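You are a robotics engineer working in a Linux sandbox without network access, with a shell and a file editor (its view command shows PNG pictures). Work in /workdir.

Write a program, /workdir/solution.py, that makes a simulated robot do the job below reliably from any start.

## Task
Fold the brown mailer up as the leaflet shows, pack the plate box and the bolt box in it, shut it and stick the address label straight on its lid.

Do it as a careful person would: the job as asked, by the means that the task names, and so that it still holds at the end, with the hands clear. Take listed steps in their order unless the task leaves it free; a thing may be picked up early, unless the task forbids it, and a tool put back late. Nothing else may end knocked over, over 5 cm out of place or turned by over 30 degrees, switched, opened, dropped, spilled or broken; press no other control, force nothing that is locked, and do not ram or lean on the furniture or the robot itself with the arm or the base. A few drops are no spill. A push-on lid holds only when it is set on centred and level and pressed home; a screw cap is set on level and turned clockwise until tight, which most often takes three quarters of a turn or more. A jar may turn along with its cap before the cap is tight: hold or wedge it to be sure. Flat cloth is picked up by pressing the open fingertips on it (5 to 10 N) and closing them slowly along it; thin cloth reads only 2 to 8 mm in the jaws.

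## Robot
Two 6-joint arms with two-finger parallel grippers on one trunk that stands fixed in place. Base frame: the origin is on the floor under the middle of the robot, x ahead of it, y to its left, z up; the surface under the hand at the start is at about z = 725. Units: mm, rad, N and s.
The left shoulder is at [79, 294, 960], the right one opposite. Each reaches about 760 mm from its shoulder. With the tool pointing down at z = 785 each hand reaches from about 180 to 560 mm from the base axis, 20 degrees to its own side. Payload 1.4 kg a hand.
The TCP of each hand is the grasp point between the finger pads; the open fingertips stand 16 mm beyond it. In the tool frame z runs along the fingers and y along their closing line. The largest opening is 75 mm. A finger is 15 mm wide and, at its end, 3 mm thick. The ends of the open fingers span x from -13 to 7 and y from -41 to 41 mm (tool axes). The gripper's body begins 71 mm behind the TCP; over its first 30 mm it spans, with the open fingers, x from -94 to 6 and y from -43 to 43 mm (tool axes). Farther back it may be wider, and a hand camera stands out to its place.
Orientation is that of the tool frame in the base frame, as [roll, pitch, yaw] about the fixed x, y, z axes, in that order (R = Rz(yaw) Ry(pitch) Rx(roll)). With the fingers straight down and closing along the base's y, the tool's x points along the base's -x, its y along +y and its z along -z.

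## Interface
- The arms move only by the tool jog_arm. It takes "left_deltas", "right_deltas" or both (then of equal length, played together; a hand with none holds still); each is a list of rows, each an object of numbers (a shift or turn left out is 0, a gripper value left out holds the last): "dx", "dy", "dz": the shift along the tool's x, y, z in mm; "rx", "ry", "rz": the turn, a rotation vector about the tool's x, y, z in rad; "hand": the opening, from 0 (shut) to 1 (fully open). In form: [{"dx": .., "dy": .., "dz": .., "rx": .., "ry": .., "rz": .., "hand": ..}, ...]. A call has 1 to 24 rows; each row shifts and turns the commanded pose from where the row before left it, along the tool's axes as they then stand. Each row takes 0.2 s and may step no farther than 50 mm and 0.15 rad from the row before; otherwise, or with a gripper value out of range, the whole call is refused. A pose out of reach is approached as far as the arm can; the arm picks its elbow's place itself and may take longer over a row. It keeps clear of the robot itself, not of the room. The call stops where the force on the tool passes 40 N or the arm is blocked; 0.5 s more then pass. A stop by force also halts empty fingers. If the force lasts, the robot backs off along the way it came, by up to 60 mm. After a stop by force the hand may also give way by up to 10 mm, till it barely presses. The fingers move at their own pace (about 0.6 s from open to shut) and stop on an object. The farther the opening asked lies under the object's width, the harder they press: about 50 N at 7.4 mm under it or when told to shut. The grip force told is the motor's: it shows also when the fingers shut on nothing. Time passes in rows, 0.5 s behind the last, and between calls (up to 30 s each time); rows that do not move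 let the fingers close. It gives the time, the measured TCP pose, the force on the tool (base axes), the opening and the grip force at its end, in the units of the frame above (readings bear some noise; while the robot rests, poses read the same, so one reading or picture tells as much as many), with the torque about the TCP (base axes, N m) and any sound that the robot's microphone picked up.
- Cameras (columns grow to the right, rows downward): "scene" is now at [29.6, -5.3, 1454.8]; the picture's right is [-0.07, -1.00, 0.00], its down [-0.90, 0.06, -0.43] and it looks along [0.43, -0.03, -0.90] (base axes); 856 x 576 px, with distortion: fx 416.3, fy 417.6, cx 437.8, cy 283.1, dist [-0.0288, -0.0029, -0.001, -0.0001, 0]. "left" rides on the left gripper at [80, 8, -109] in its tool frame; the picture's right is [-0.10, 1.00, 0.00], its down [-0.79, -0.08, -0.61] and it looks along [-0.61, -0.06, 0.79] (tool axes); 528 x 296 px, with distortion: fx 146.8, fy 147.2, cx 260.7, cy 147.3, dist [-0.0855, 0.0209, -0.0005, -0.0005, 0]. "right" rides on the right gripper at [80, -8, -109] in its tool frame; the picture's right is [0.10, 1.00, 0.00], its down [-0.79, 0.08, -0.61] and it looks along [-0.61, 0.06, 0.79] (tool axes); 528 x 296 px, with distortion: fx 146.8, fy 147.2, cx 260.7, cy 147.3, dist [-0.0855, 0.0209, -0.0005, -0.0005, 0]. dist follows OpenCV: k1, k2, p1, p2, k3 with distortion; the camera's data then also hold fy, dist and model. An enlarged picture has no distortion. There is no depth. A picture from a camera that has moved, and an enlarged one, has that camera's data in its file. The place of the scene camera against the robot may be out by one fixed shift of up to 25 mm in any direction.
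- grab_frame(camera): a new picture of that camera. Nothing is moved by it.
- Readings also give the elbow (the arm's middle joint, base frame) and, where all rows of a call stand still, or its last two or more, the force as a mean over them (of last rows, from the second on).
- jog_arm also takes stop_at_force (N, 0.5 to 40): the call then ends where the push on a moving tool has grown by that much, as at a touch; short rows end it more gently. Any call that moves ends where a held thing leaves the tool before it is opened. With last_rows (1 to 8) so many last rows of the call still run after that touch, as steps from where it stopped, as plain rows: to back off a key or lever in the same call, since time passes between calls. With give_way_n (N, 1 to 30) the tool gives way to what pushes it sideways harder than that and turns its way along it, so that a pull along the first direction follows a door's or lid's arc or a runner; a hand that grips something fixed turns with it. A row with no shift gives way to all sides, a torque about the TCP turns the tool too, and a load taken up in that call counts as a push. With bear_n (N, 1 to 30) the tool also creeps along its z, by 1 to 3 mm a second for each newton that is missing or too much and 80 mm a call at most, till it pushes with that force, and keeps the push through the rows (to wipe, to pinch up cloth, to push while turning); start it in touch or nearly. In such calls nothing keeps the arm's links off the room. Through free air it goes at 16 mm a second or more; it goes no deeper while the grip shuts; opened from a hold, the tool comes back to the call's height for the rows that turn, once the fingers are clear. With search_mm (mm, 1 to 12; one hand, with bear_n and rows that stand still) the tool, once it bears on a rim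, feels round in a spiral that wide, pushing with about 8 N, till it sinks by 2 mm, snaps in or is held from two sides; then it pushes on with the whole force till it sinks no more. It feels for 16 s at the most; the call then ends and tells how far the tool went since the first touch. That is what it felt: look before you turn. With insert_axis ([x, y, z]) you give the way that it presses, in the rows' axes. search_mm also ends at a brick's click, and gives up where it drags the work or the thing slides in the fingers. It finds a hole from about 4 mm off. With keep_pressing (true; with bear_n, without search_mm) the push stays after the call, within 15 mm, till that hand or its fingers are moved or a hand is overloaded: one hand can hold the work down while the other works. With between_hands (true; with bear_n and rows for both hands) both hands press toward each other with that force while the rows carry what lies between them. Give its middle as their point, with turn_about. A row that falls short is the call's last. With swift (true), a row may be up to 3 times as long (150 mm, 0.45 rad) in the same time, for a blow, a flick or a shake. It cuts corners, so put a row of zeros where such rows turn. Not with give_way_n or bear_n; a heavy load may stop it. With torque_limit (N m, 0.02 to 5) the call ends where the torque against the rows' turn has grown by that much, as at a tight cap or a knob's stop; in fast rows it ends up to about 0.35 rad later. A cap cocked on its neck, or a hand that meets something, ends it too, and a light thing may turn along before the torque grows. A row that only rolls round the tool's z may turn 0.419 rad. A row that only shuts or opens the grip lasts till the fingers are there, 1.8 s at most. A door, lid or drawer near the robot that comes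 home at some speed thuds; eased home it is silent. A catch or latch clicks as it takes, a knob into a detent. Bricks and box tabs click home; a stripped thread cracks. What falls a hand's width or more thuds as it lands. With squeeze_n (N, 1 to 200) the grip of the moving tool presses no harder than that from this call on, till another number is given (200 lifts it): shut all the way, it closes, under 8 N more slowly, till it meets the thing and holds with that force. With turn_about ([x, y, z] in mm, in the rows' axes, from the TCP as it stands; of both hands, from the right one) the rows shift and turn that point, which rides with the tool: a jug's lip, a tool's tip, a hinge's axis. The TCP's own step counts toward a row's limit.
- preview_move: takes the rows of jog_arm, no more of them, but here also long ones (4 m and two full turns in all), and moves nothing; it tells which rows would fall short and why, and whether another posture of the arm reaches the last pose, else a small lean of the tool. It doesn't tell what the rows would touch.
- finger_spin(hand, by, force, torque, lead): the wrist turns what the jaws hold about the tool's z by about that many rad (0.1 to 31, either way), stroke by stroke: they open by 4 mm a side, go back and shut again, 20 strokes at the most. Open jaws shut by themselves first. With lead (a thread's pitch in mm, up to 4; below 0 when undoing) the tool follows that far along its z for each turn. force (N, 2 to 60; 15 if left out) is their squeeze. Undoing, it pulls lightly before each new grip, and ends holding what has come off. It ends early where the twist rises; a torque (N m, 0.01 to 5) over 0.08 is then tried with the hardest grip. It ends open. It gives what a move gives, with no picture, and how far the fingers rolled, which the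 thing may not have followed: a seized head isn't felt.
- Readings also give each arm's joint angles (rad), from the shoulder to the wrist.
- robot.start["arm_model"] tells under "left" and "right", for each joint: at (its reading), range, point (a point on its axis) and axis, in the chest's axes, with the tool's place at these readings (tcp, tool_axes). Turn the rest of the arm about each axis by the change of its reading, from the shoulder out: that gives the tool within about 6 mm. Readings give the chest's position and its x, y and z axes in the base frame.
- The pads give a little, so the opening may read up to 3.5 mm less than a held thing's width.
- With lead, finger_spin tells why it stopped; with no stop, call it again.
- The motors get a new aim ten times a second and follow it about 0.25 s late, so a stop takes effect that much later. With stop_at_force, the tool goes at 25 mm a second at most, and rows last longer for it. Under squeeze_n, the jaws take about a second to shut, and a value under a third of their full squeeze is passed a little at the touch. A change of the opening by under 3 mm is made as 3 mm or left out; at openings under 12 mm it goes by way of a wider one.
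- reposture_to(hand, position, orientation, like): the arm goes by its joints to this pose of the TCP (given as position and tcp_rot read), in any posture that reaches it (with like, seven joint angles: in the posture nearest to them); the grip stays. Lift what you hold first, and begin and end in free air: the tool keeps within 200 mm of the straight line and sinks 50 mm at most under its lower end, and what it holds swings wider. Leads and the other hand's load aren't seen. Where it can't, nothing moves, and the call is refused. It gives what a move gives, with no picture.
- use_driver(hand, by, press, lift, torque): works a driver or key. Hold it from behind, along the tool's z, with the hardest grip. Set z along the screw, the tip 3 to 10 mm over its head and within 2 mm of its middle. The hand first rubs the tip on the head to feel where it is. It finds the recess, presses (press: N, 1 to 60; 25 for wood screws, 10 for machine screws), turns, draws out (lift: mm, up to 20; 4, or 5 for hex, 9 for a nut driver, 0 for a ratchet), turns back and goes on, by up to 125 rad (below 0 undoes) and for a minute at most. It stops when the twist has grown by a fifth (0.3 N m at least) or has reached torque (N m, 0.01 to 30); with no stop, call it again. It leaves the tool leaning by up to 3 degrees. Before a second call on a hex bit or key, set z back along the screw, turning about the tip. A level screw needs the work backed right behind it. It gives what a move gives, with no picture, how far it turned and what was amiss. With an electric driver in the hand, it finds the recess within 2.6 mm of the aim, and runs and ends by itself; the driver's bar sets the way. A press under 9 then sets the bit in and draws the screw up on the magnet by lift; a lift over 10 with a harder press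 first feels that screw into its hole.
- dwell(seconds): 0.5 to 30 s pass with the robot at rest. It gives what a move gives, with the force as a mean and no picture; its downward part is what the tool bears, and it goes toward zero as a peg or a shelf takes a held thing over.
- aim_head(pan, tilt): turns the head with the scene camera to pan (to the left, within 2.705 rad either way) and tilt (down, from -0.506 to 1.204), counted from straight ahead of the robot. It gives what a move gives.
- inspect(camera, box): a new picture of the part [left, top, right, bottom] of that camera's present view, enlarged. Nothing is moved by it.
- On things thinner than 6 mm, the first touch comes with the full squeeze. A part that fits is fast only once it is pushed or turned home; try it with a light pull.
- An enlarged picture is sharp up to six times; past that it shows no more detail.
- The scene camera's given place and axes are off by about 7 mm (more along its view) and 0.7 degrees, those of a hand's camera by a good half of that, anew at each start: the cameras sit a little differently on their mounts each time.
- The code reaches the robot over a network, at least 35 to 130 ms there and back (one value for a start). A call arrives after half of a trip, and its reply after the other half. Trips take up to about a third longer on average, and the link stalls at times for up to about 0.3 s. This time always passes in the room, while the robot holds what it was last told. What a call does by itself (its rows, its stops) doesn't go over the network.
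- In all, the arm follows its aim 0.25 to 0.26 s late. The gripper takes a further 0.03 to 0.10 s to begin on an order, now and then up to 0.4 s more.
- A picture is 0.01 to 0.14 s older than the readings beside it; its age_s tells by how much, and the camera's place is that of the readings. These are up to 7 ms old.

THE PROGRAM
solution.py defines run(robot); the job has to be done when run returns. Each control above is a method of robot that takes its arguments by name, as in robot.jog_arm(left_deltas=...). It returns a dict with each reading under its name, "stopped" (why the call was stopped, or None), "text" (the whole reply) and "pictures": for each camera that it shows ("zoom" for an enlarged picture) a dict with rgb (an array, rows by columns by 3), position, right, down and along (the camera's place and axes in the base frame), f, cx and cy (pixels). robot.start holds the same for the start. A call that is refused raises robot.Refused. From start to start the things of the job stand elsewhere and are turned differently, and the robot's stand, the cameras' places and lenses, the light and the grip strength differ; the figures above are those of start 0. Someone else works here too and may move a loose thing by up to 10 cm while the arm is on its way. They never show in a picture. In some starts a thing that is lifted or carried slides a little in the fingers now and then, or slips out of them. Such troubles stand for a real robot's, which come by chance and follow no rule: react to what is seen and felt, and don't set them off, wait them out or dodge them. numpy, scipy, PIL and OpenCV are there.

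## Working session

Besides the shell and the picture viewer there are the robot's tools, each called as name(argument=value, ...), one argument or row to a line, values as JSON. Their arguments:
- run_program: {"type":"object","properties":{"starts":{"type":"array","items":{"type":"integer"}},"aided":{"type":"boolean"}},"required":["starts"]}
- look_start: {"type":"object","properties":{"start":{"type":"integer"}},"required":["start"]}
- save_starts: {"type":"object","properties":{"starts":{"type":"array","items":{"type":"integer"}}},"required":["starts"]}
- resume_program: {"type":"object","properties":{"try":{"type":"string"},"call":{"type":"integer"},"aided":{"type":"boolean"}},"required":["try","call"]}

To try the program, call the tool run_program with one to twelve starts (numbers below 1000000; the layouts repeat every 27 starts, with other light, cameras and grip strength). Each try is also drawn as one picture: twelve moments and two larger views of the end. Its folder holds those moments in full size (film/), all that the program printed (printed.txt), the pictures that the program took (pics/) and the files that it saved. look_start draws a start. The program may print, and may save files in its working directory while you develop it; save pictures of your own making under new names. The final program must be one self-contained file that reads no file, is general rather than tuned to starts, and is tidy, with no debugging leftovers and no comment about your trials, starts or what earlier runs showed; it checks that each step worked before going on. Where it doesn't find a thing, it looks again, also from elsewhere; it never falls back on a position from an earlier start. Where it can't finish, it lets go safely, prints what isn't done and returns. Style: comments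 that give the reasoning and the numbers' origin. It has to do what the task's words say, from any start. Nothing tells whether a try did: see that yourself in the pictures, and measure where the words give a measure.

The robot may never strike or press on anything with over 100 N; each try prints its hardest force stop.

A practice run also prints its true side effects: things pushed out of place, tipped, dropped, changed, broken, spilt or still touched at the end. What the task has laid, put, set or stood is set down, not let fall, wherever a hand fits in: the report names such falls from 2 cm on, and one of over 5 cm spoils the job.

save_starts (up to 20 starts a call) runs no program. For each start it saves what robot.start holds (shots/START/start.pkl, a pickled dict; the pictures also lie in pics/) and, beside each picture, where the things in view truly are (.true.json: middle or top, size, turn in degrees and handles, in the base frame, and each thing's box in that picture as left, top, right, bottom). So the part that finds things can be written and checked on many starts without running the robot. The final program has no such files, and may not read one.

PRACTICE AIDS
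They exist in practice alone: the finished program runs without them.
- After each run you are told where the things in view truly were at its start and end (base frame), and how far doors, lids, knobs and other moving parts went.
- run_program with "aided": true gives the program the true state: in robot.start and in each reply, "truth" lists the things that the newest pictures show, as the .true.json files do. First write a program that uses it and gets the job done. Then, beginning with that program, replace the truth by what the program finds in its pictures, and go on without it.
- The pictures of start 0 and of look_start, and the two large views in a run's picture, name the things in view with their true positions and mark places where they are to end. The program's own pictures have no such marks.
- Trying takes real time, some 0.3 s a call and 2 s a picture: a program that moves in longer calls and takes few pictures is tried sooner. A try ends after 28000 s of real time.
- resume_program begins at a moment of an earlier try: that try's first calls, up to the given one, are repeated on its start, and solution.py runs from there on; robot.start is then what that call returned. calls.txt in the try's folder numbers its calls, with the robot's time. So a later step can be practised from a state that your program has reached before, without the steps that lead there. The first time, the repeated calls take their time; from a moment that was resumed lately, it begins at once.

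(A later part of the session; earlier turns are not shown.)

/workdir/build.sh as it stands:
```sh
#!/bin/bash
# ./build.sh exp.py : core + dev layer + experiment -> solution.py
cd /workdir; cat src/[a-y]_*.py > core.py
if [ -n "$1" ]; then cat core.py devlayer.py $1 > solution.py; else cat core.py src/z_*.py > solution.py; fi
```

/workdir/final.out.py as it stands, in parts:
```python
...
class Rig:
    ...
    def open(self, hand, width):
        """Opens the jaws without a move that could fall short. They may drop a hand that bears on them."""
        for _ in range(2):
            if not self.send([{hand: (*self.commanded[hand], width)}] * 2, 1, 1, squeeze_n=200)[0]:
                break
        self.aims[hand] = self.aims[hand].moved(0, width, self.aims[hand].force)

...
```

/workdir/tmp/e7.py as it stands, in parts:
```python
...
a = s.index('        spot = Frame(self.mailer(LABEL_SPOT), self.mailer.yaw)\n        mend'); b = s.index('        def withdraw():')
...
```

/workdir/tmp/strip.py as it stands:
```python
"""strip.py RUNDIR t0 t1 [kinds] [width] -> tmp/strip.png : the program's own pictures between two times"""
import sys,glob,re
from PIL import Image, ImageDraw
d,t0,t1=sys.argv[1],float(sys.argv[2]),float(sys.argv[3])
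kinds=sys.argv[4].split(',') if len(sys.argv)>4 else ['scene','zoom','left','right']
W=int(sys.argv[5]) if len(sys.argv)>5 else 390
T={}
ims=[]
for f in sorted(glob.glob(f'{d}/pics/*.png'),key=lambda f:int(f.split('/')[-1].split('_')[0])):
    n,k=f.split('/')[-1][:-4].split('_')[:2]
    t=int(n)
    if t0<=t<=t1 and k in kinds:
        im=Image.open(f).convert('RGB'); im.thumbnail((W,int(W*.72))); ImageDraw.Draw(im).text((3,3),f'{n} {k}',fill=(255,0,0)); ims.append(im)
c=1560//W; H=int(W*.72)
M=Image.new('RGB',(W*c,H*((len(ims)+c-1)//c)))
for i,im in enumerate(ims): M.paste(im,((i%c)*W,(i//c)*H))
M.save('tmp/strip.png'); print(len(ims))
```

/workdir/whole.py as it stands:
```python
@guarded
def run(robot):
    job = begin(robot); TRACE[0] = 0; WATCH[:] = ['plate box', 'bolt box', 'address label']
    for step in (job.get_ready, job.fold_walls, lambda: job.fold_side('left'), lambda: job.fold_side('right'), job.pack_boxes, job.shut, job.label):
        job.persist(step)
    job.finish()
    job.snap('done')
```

```bash
cd /workdir; python3 tmp/strip.py runs/145_start192 320 770 zoom 260; cp tmp/strip.png tmp/s192.png; ls runs/145_start200/pics | grep png | sort -n | tail -60 | tr '\n' ' '; echo; ls runs/145_start193/pics | grep png | sort -n | sed -n 90,220p | tr '\n' ' '
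```

```text
46
479_scene.png 494_zoom.png 496_scene.png 498_scene.png 511_zoom.png 514_scene.png 547_zoom.png 548_scene.png 549_zoom.png 550_zoom.png 551_zoom.png 554_scene.png 568_zoom.png 580_zoom.png 588_zoom.png 597_zoom.png 602_scene.png 603_zoom.png 604_zoom.png 605_zoom.png 609_scene.png 612_zoom.png 693_zoom.png 694_scene.png 695_zoom.png 700_zoom.png 712_zoom.png 725_zoom.png 735_zoom.png 736_scene.png 738_zoom.png 753_zoom.png 755_scene.png 768_zoom.png 769_scene.png 770_zoom.png 772_zoom.png 786_zoom.png 787_scene.png 788_zoom.png 789_zoom.png 790_zoom.png 793_scene.png 797_zoom.png 811_zoom.png 812_scene.png 813_zoom.png 814_zoom.png 815_zoom.png 818_scene.png 822_zoom.png 835_zoom.png 836_scene.png 837_zoom.png 838_zoom.png 839_zoom.png 841_scene.png 849_zoom.png 851_zoom.png 865_zoom.png 
418_zoom.png 420_scene.png 422_scene.png 438_zoom.png 441_scene.png 473_zoom.png 474_scene.png 475_zoom.png 476_zoom.png 478_scene.png 491_zoom.png 503_zoom.png 510_zoom.png 519_zoom.png 523_scene.png 524_zoom.png 525_zoom.png 526_zoom.png 529_scene.png 532_zoom.png 835_zoom.png 836_scene.png 837_zoom.png 838_zoom.png 839_scene.png 840_zoom.png 841_zoom.png 844_scene.png 847_zoom.png 1176_zoom.png 1177_scene.png 1178_zoom.png 1179_zoom.png 1181_scene.png 1195_zoom.png 1198_scene.png 1201_zoom.png 1516_zoom.png 1517_scene.png 1518_zoom.png 1519_zoom.png 1522_scene.png 1525_zoom.png 1875_zoom.png 1876_scene.png 1877_zoom.png 1878_zoom.png 1880_scene.png 1888_zoom.png 1891_scene.png 1894_zoom.png 2241_zoom.png 
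```

View /workdir/tmp/s192.png

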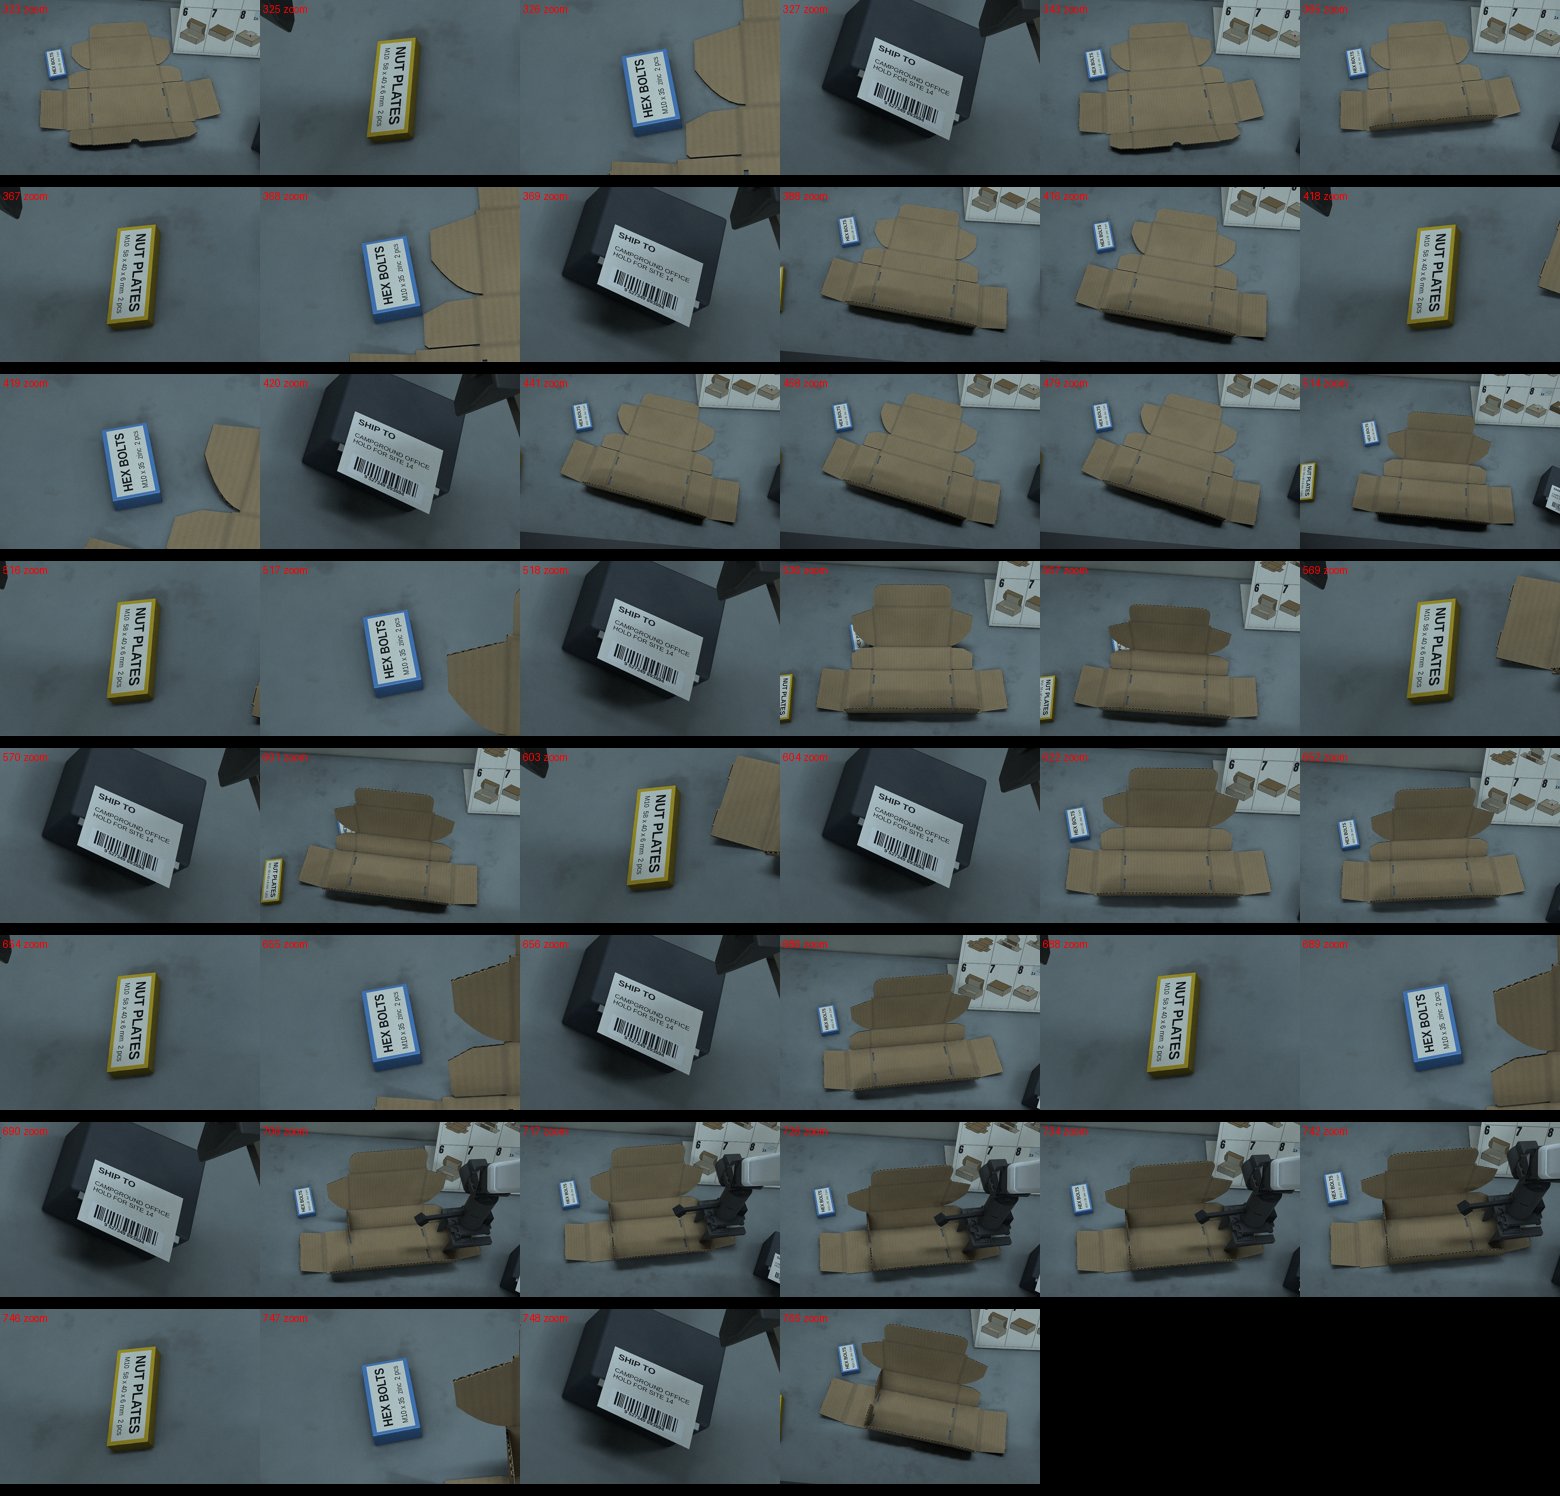

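```bash
cd /workdir; python3 -c "
from PIL import Image
import glob
ims=[]
for f in ['runs/145_start192/film/04_932s.png','runs/145_start192/film/06_1426s.png','runs/145_start193/film/05_1172s.png','runs/145_start193/film/08_2324s.png','runs/145_start200/film/08_1344s.png','runs/145_start200/film/09_1485s.png']:
    im=Image.open(f).convert('RGB'); print(im.size); w,h=im.size
    ims.append(im.crop((int(w*.25),int(h*.12),int(w*.85),int(h*.72))).resize((770,518),Image.LANCZOS))
M=Image.new('RGB',(1540,518*3))
for i,im in enumerate(ims): M.paste(im,((i%2)*770,(i//2)*518))
M=M.point(lambda v:int(255*(v/255)**.7))
M.save('tmp/a.png')
"; awk '$2>880 && $2<1130' runs/145_start192/calls.txt | awk '{printf "%s:%s:%s ", $1,$2,substr($4,1,3)}'
```

```text
(640, 400)
(640, 400)
(640, 400)
(640, 400)
(640, 400)
(640, 400)
442:880.8:jog 443:880.8:gra 444:883.0:jog 445:885.4:jog 446:887.7:jog 447:889.8:jog 448:891.0:jog 449:892.4:jog 450:894.1:jog 451:895.5:jog 452:896.8:jog 453:898.3:jog 454:899.4:jog 455:901.8:jog 456:904.5:jog 457:909.4:jog 458:911.5:jog 459:914.1:jog 460:915.2:jog 461:916.8:jog 462:918.1:jog 463:919.5:jog 464:920.8:jog 465:922.2:jog 466:923.4:jog 467:931.9:dwe 468:935.2:jog 469:936.8:jog 470:938.2:jog 471:940.5:jog 472:943.7:jog 473:947.7:jog 474:947.8:ins 475:954.4:gra 476:954.9:ins 477:955.4:ins 478:956.3:ins 479:963.8:jog 480:963.9:gra 481:967.1:jog 482:967.1:gra 483:968.9:jog 484:969.9:jog 485:972.4:jog 486:973.8:jog 487:975.5:jog 488:976.9:jog 489:977.9:jog 490:978.8:jog 491:979.8:jog 492:980.7:jog 493:984.1:jog 494:987.1:jog 495:991.0:jog 496:991.1:ins 497:994.6:jog 498:1001.6:jog 499:1001.7:gra 500:1004.4:jog 501:1007.3:jog 502:1009.5:jog 503:1010.6:jog 504:1012.8:jog 505:1014.1:jog 506:1015.7:jog 507:1018.1:jog 508:1021.2:jog 509:1025.9:jog 510:1028.0:jog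 511:1030.6:jog 512:1031.7:jog 513:1033.3:jog 514:1034.6:jog 515:1036.0:jog 516:1037.7:jog 517:1039.2:jog 518:1040.3:jog 519:1048.8:dwe 520:1052.4:jog 521:1053.5:jog 522:1055.1:jog 523:1057.4:jog 524:1062.0:jog 525:1065.2:jog 526:1065.3:ins 527:1072.2:gra 528:1072.8:ins 529:1073.9:ins 530:1077.3:jog 531:1086.0:jog 532:1086.0:gra 533:1088.4:jog 534:1091.4:jog 535:1093.5:jog 536:1094.7:jog 537:1096.9:jog 538:1099.2:jog 539:1100.8:jog 540:1103.2:jog 541:1106.2:jog 542:1108.0:jog 543:1110.2:jog 544:1112.7:jog 545:1113.9:jog 546:1115.3:jog 547:1116.6:jog 548:1118.0:jog 549:1119.3:jog 550:1120.9:jog 551:1122.5:jog 
```

View /workdir/tmp/a.png

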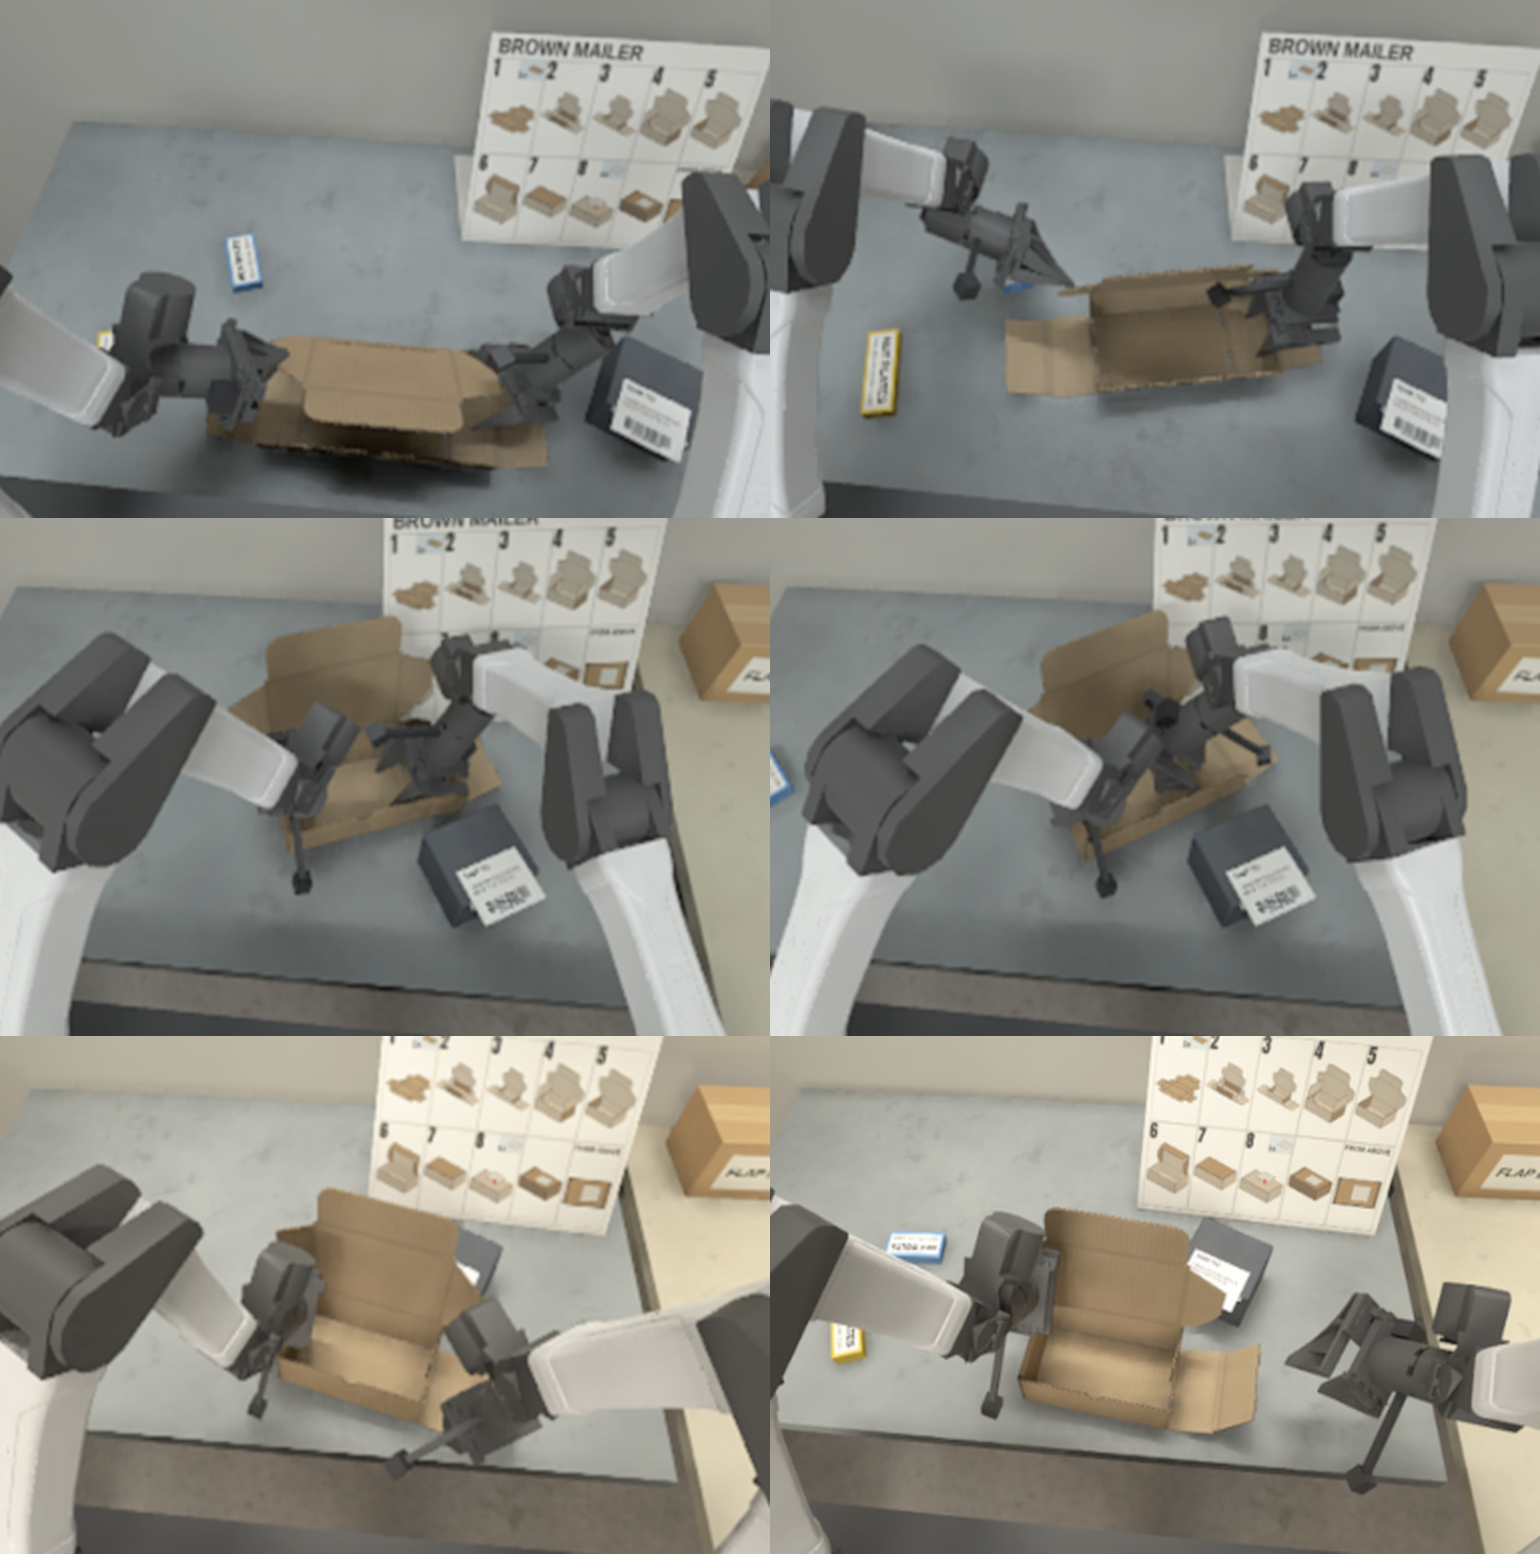

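```bash
cd /workdir; python3 -c "
from PIL import Image, ImageDraw
L=[('145_start200',n) for n in (735,753,768,772,786,797,811,865)]+[('145_start193',n) for n in (519,532,835,847,1176,1201,1516,2241)]
M=Image.new('RGB',(1600,1200))
for i,(d,n) in enumerate(L):
    im=Image.open(f'runs/{d}/pics/{n:03d}_zoom.png').convert('RGB'); im.thumbnail((400,300),Image.LANCZOS); im=im.point(lambda v:int(255*(v/255)**.7)); ImageDraw.Draw(im).text((3,3),f'{d} {n}',fill=(255,0,0)); M.paste(im,((i%4)*400,(i//4)*300))
M.save('tmp/a.png')
"; awk '$2>1290 && $2<1500' runs/145_start200/calls.txt | awk '{printf "%s:%s:%s ", $1,$2,substr($4,1,3)}'
```

```text
661:1292.2:jog 662:1293.5:jog 663:1295.3:jog 664:1297.1:jog 665:1299.4:jog 666:1301.0:jog 667:1301.9:jog 668:1307.4:dwe 669:1312.8:jog 670:1314.3:jog 671:1317.5:jog 672:1317.6:ins 673:1324.1:jog 674:1325.5:jog 675:1327.4:jog 676:1329.0:jog 677:1330.5:jog 678:1332.2:jog 679:1333.0:jog 680:1338.5:dwe 681:1343.9:jog 682:1344.8:jog 683:1349.6:jog 684:1349.7:ins 685:1356.4:jog 686:1357.3:jog 687:1358.7:jog 688:1360.2:jog 689:1361.2:jog 690:1365.7:dwe 691:1368.1:jog 692:1373.5:jog 693:1374.6:jog 694:1374.7:ins 695:1375.2:gra 696:1380.6:jog 697:1380.6:ins 698:1382.9:jog 699:1385.3:jog 700:1386.8:jog 701:1388.2:jog 702:1389.3:jog 703:1390.3:jog 704:1391.7:jog 705:1392.6:jog 706:1394.6:jog 707:1396.5:jog 708:1399.7:jog 709:1403.5:jog 710:1404.2:rep 711:1405.0:jog 712:1405.1:ins 713:1411.3:jog 714:1411.4:gra 715:1413.0:jog 716:1415.3:jog 717:1418.3:jog 718:1424.2:jog 719:1425.2:jog 720:1426.5:jog 721:1428.1:jog 722:1428.9:jog 723:1433.5:dwe 724:1435.7:jog 725:1441.0:jog 726:1442.1:jog 727:1442.2:ins 728:1442.6:gra 729:1444.2:ins 730:1447.9:jog 731:1448.0:ins 732:1450.0:jog 733:1451.8:jog 734:1453.2:jog 735:1454.5:jog 736:1455.9:jog 737:1456.8:jog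 738:1457.8:jog 739:1460.0:jog 740:1461.1:jog 741:1463.1:jog 742:1465.0:jog 743:1468.4:jog 744:1472.0:jog 745:1472.1:ins 746:1473.5:gra 747:1474.1:ins 748:1474.7:ins 749:1475.9:ins 750:1479.7:jog 751:1484.8:jog 752:1484.8:gra 753:1486.4:jog 754:1488.8:jog 755:1491.5:jog 756:1491.6:ins 757:1493.7:jog 758:1495.4:jog 759:1496.8:jog 760:1498.2:jog 761:1499.5:jog 
```

View /workdir/tmp/a.png

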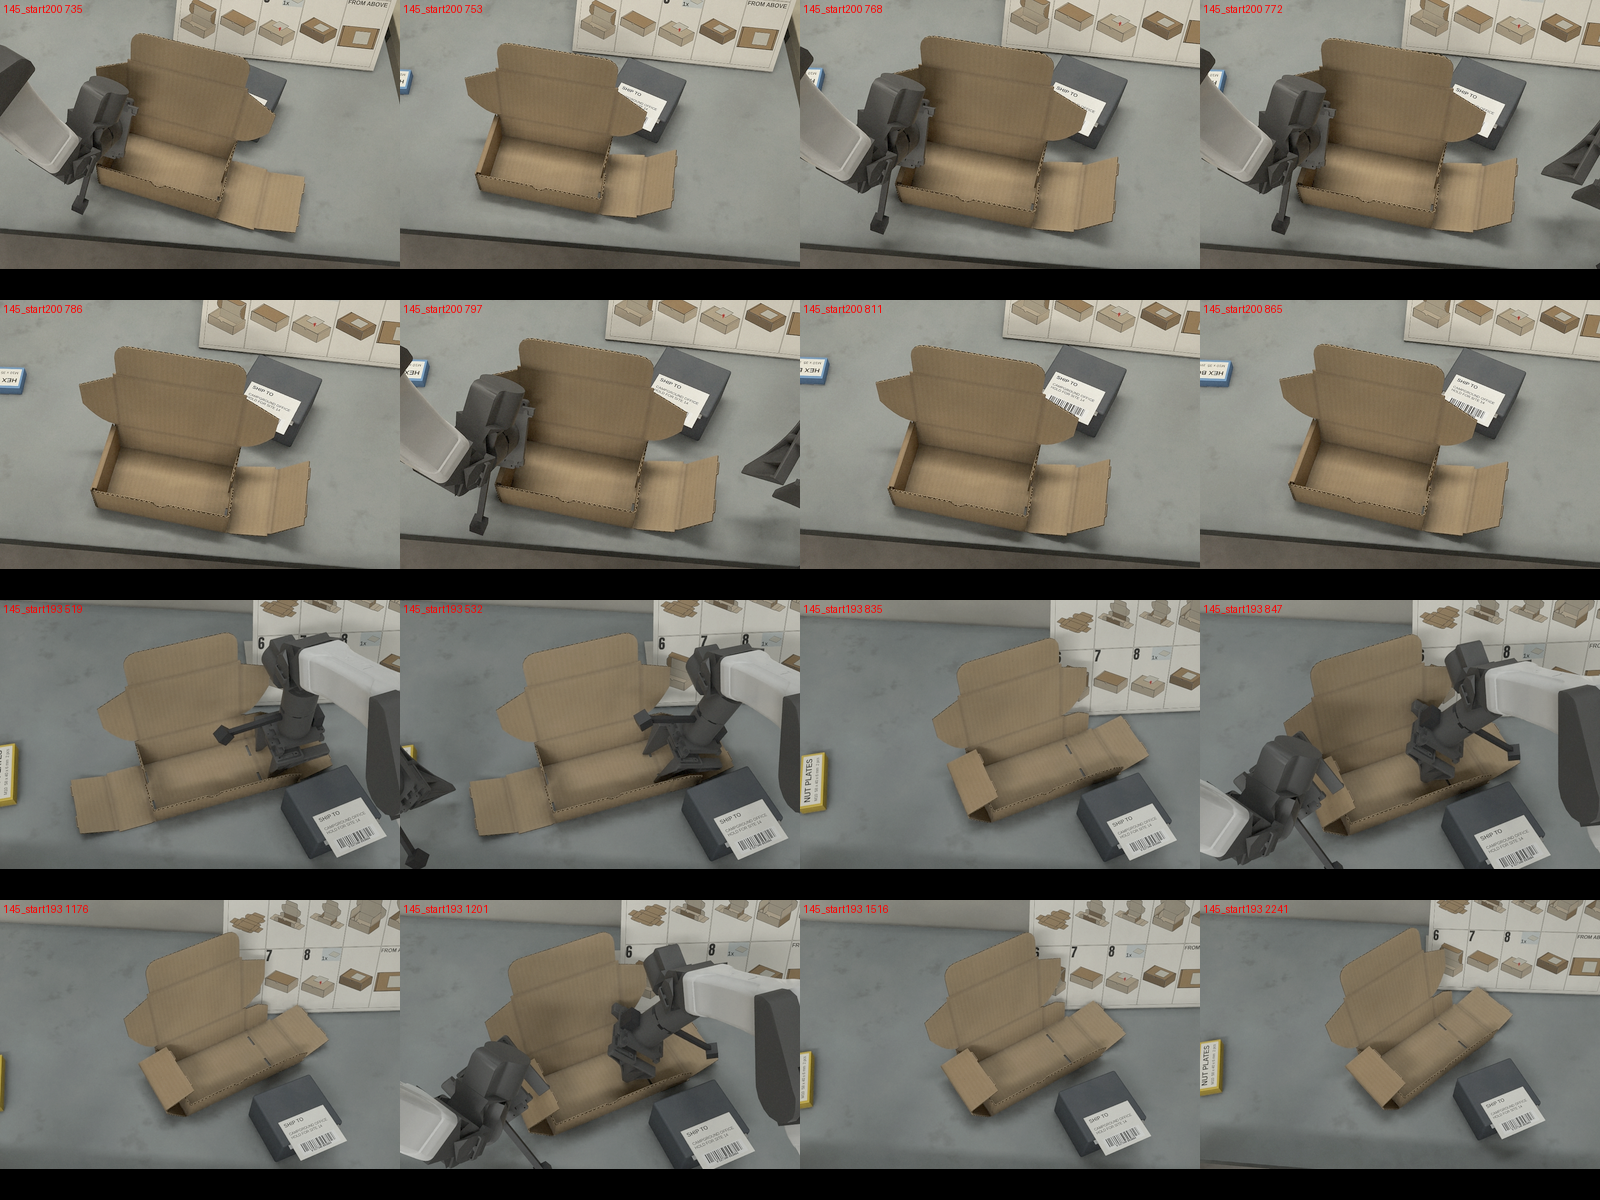

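```bash
cd /workdir
cp -r src tmp/src_145; ./build.sh whole.py
```

```text
(no output)
```

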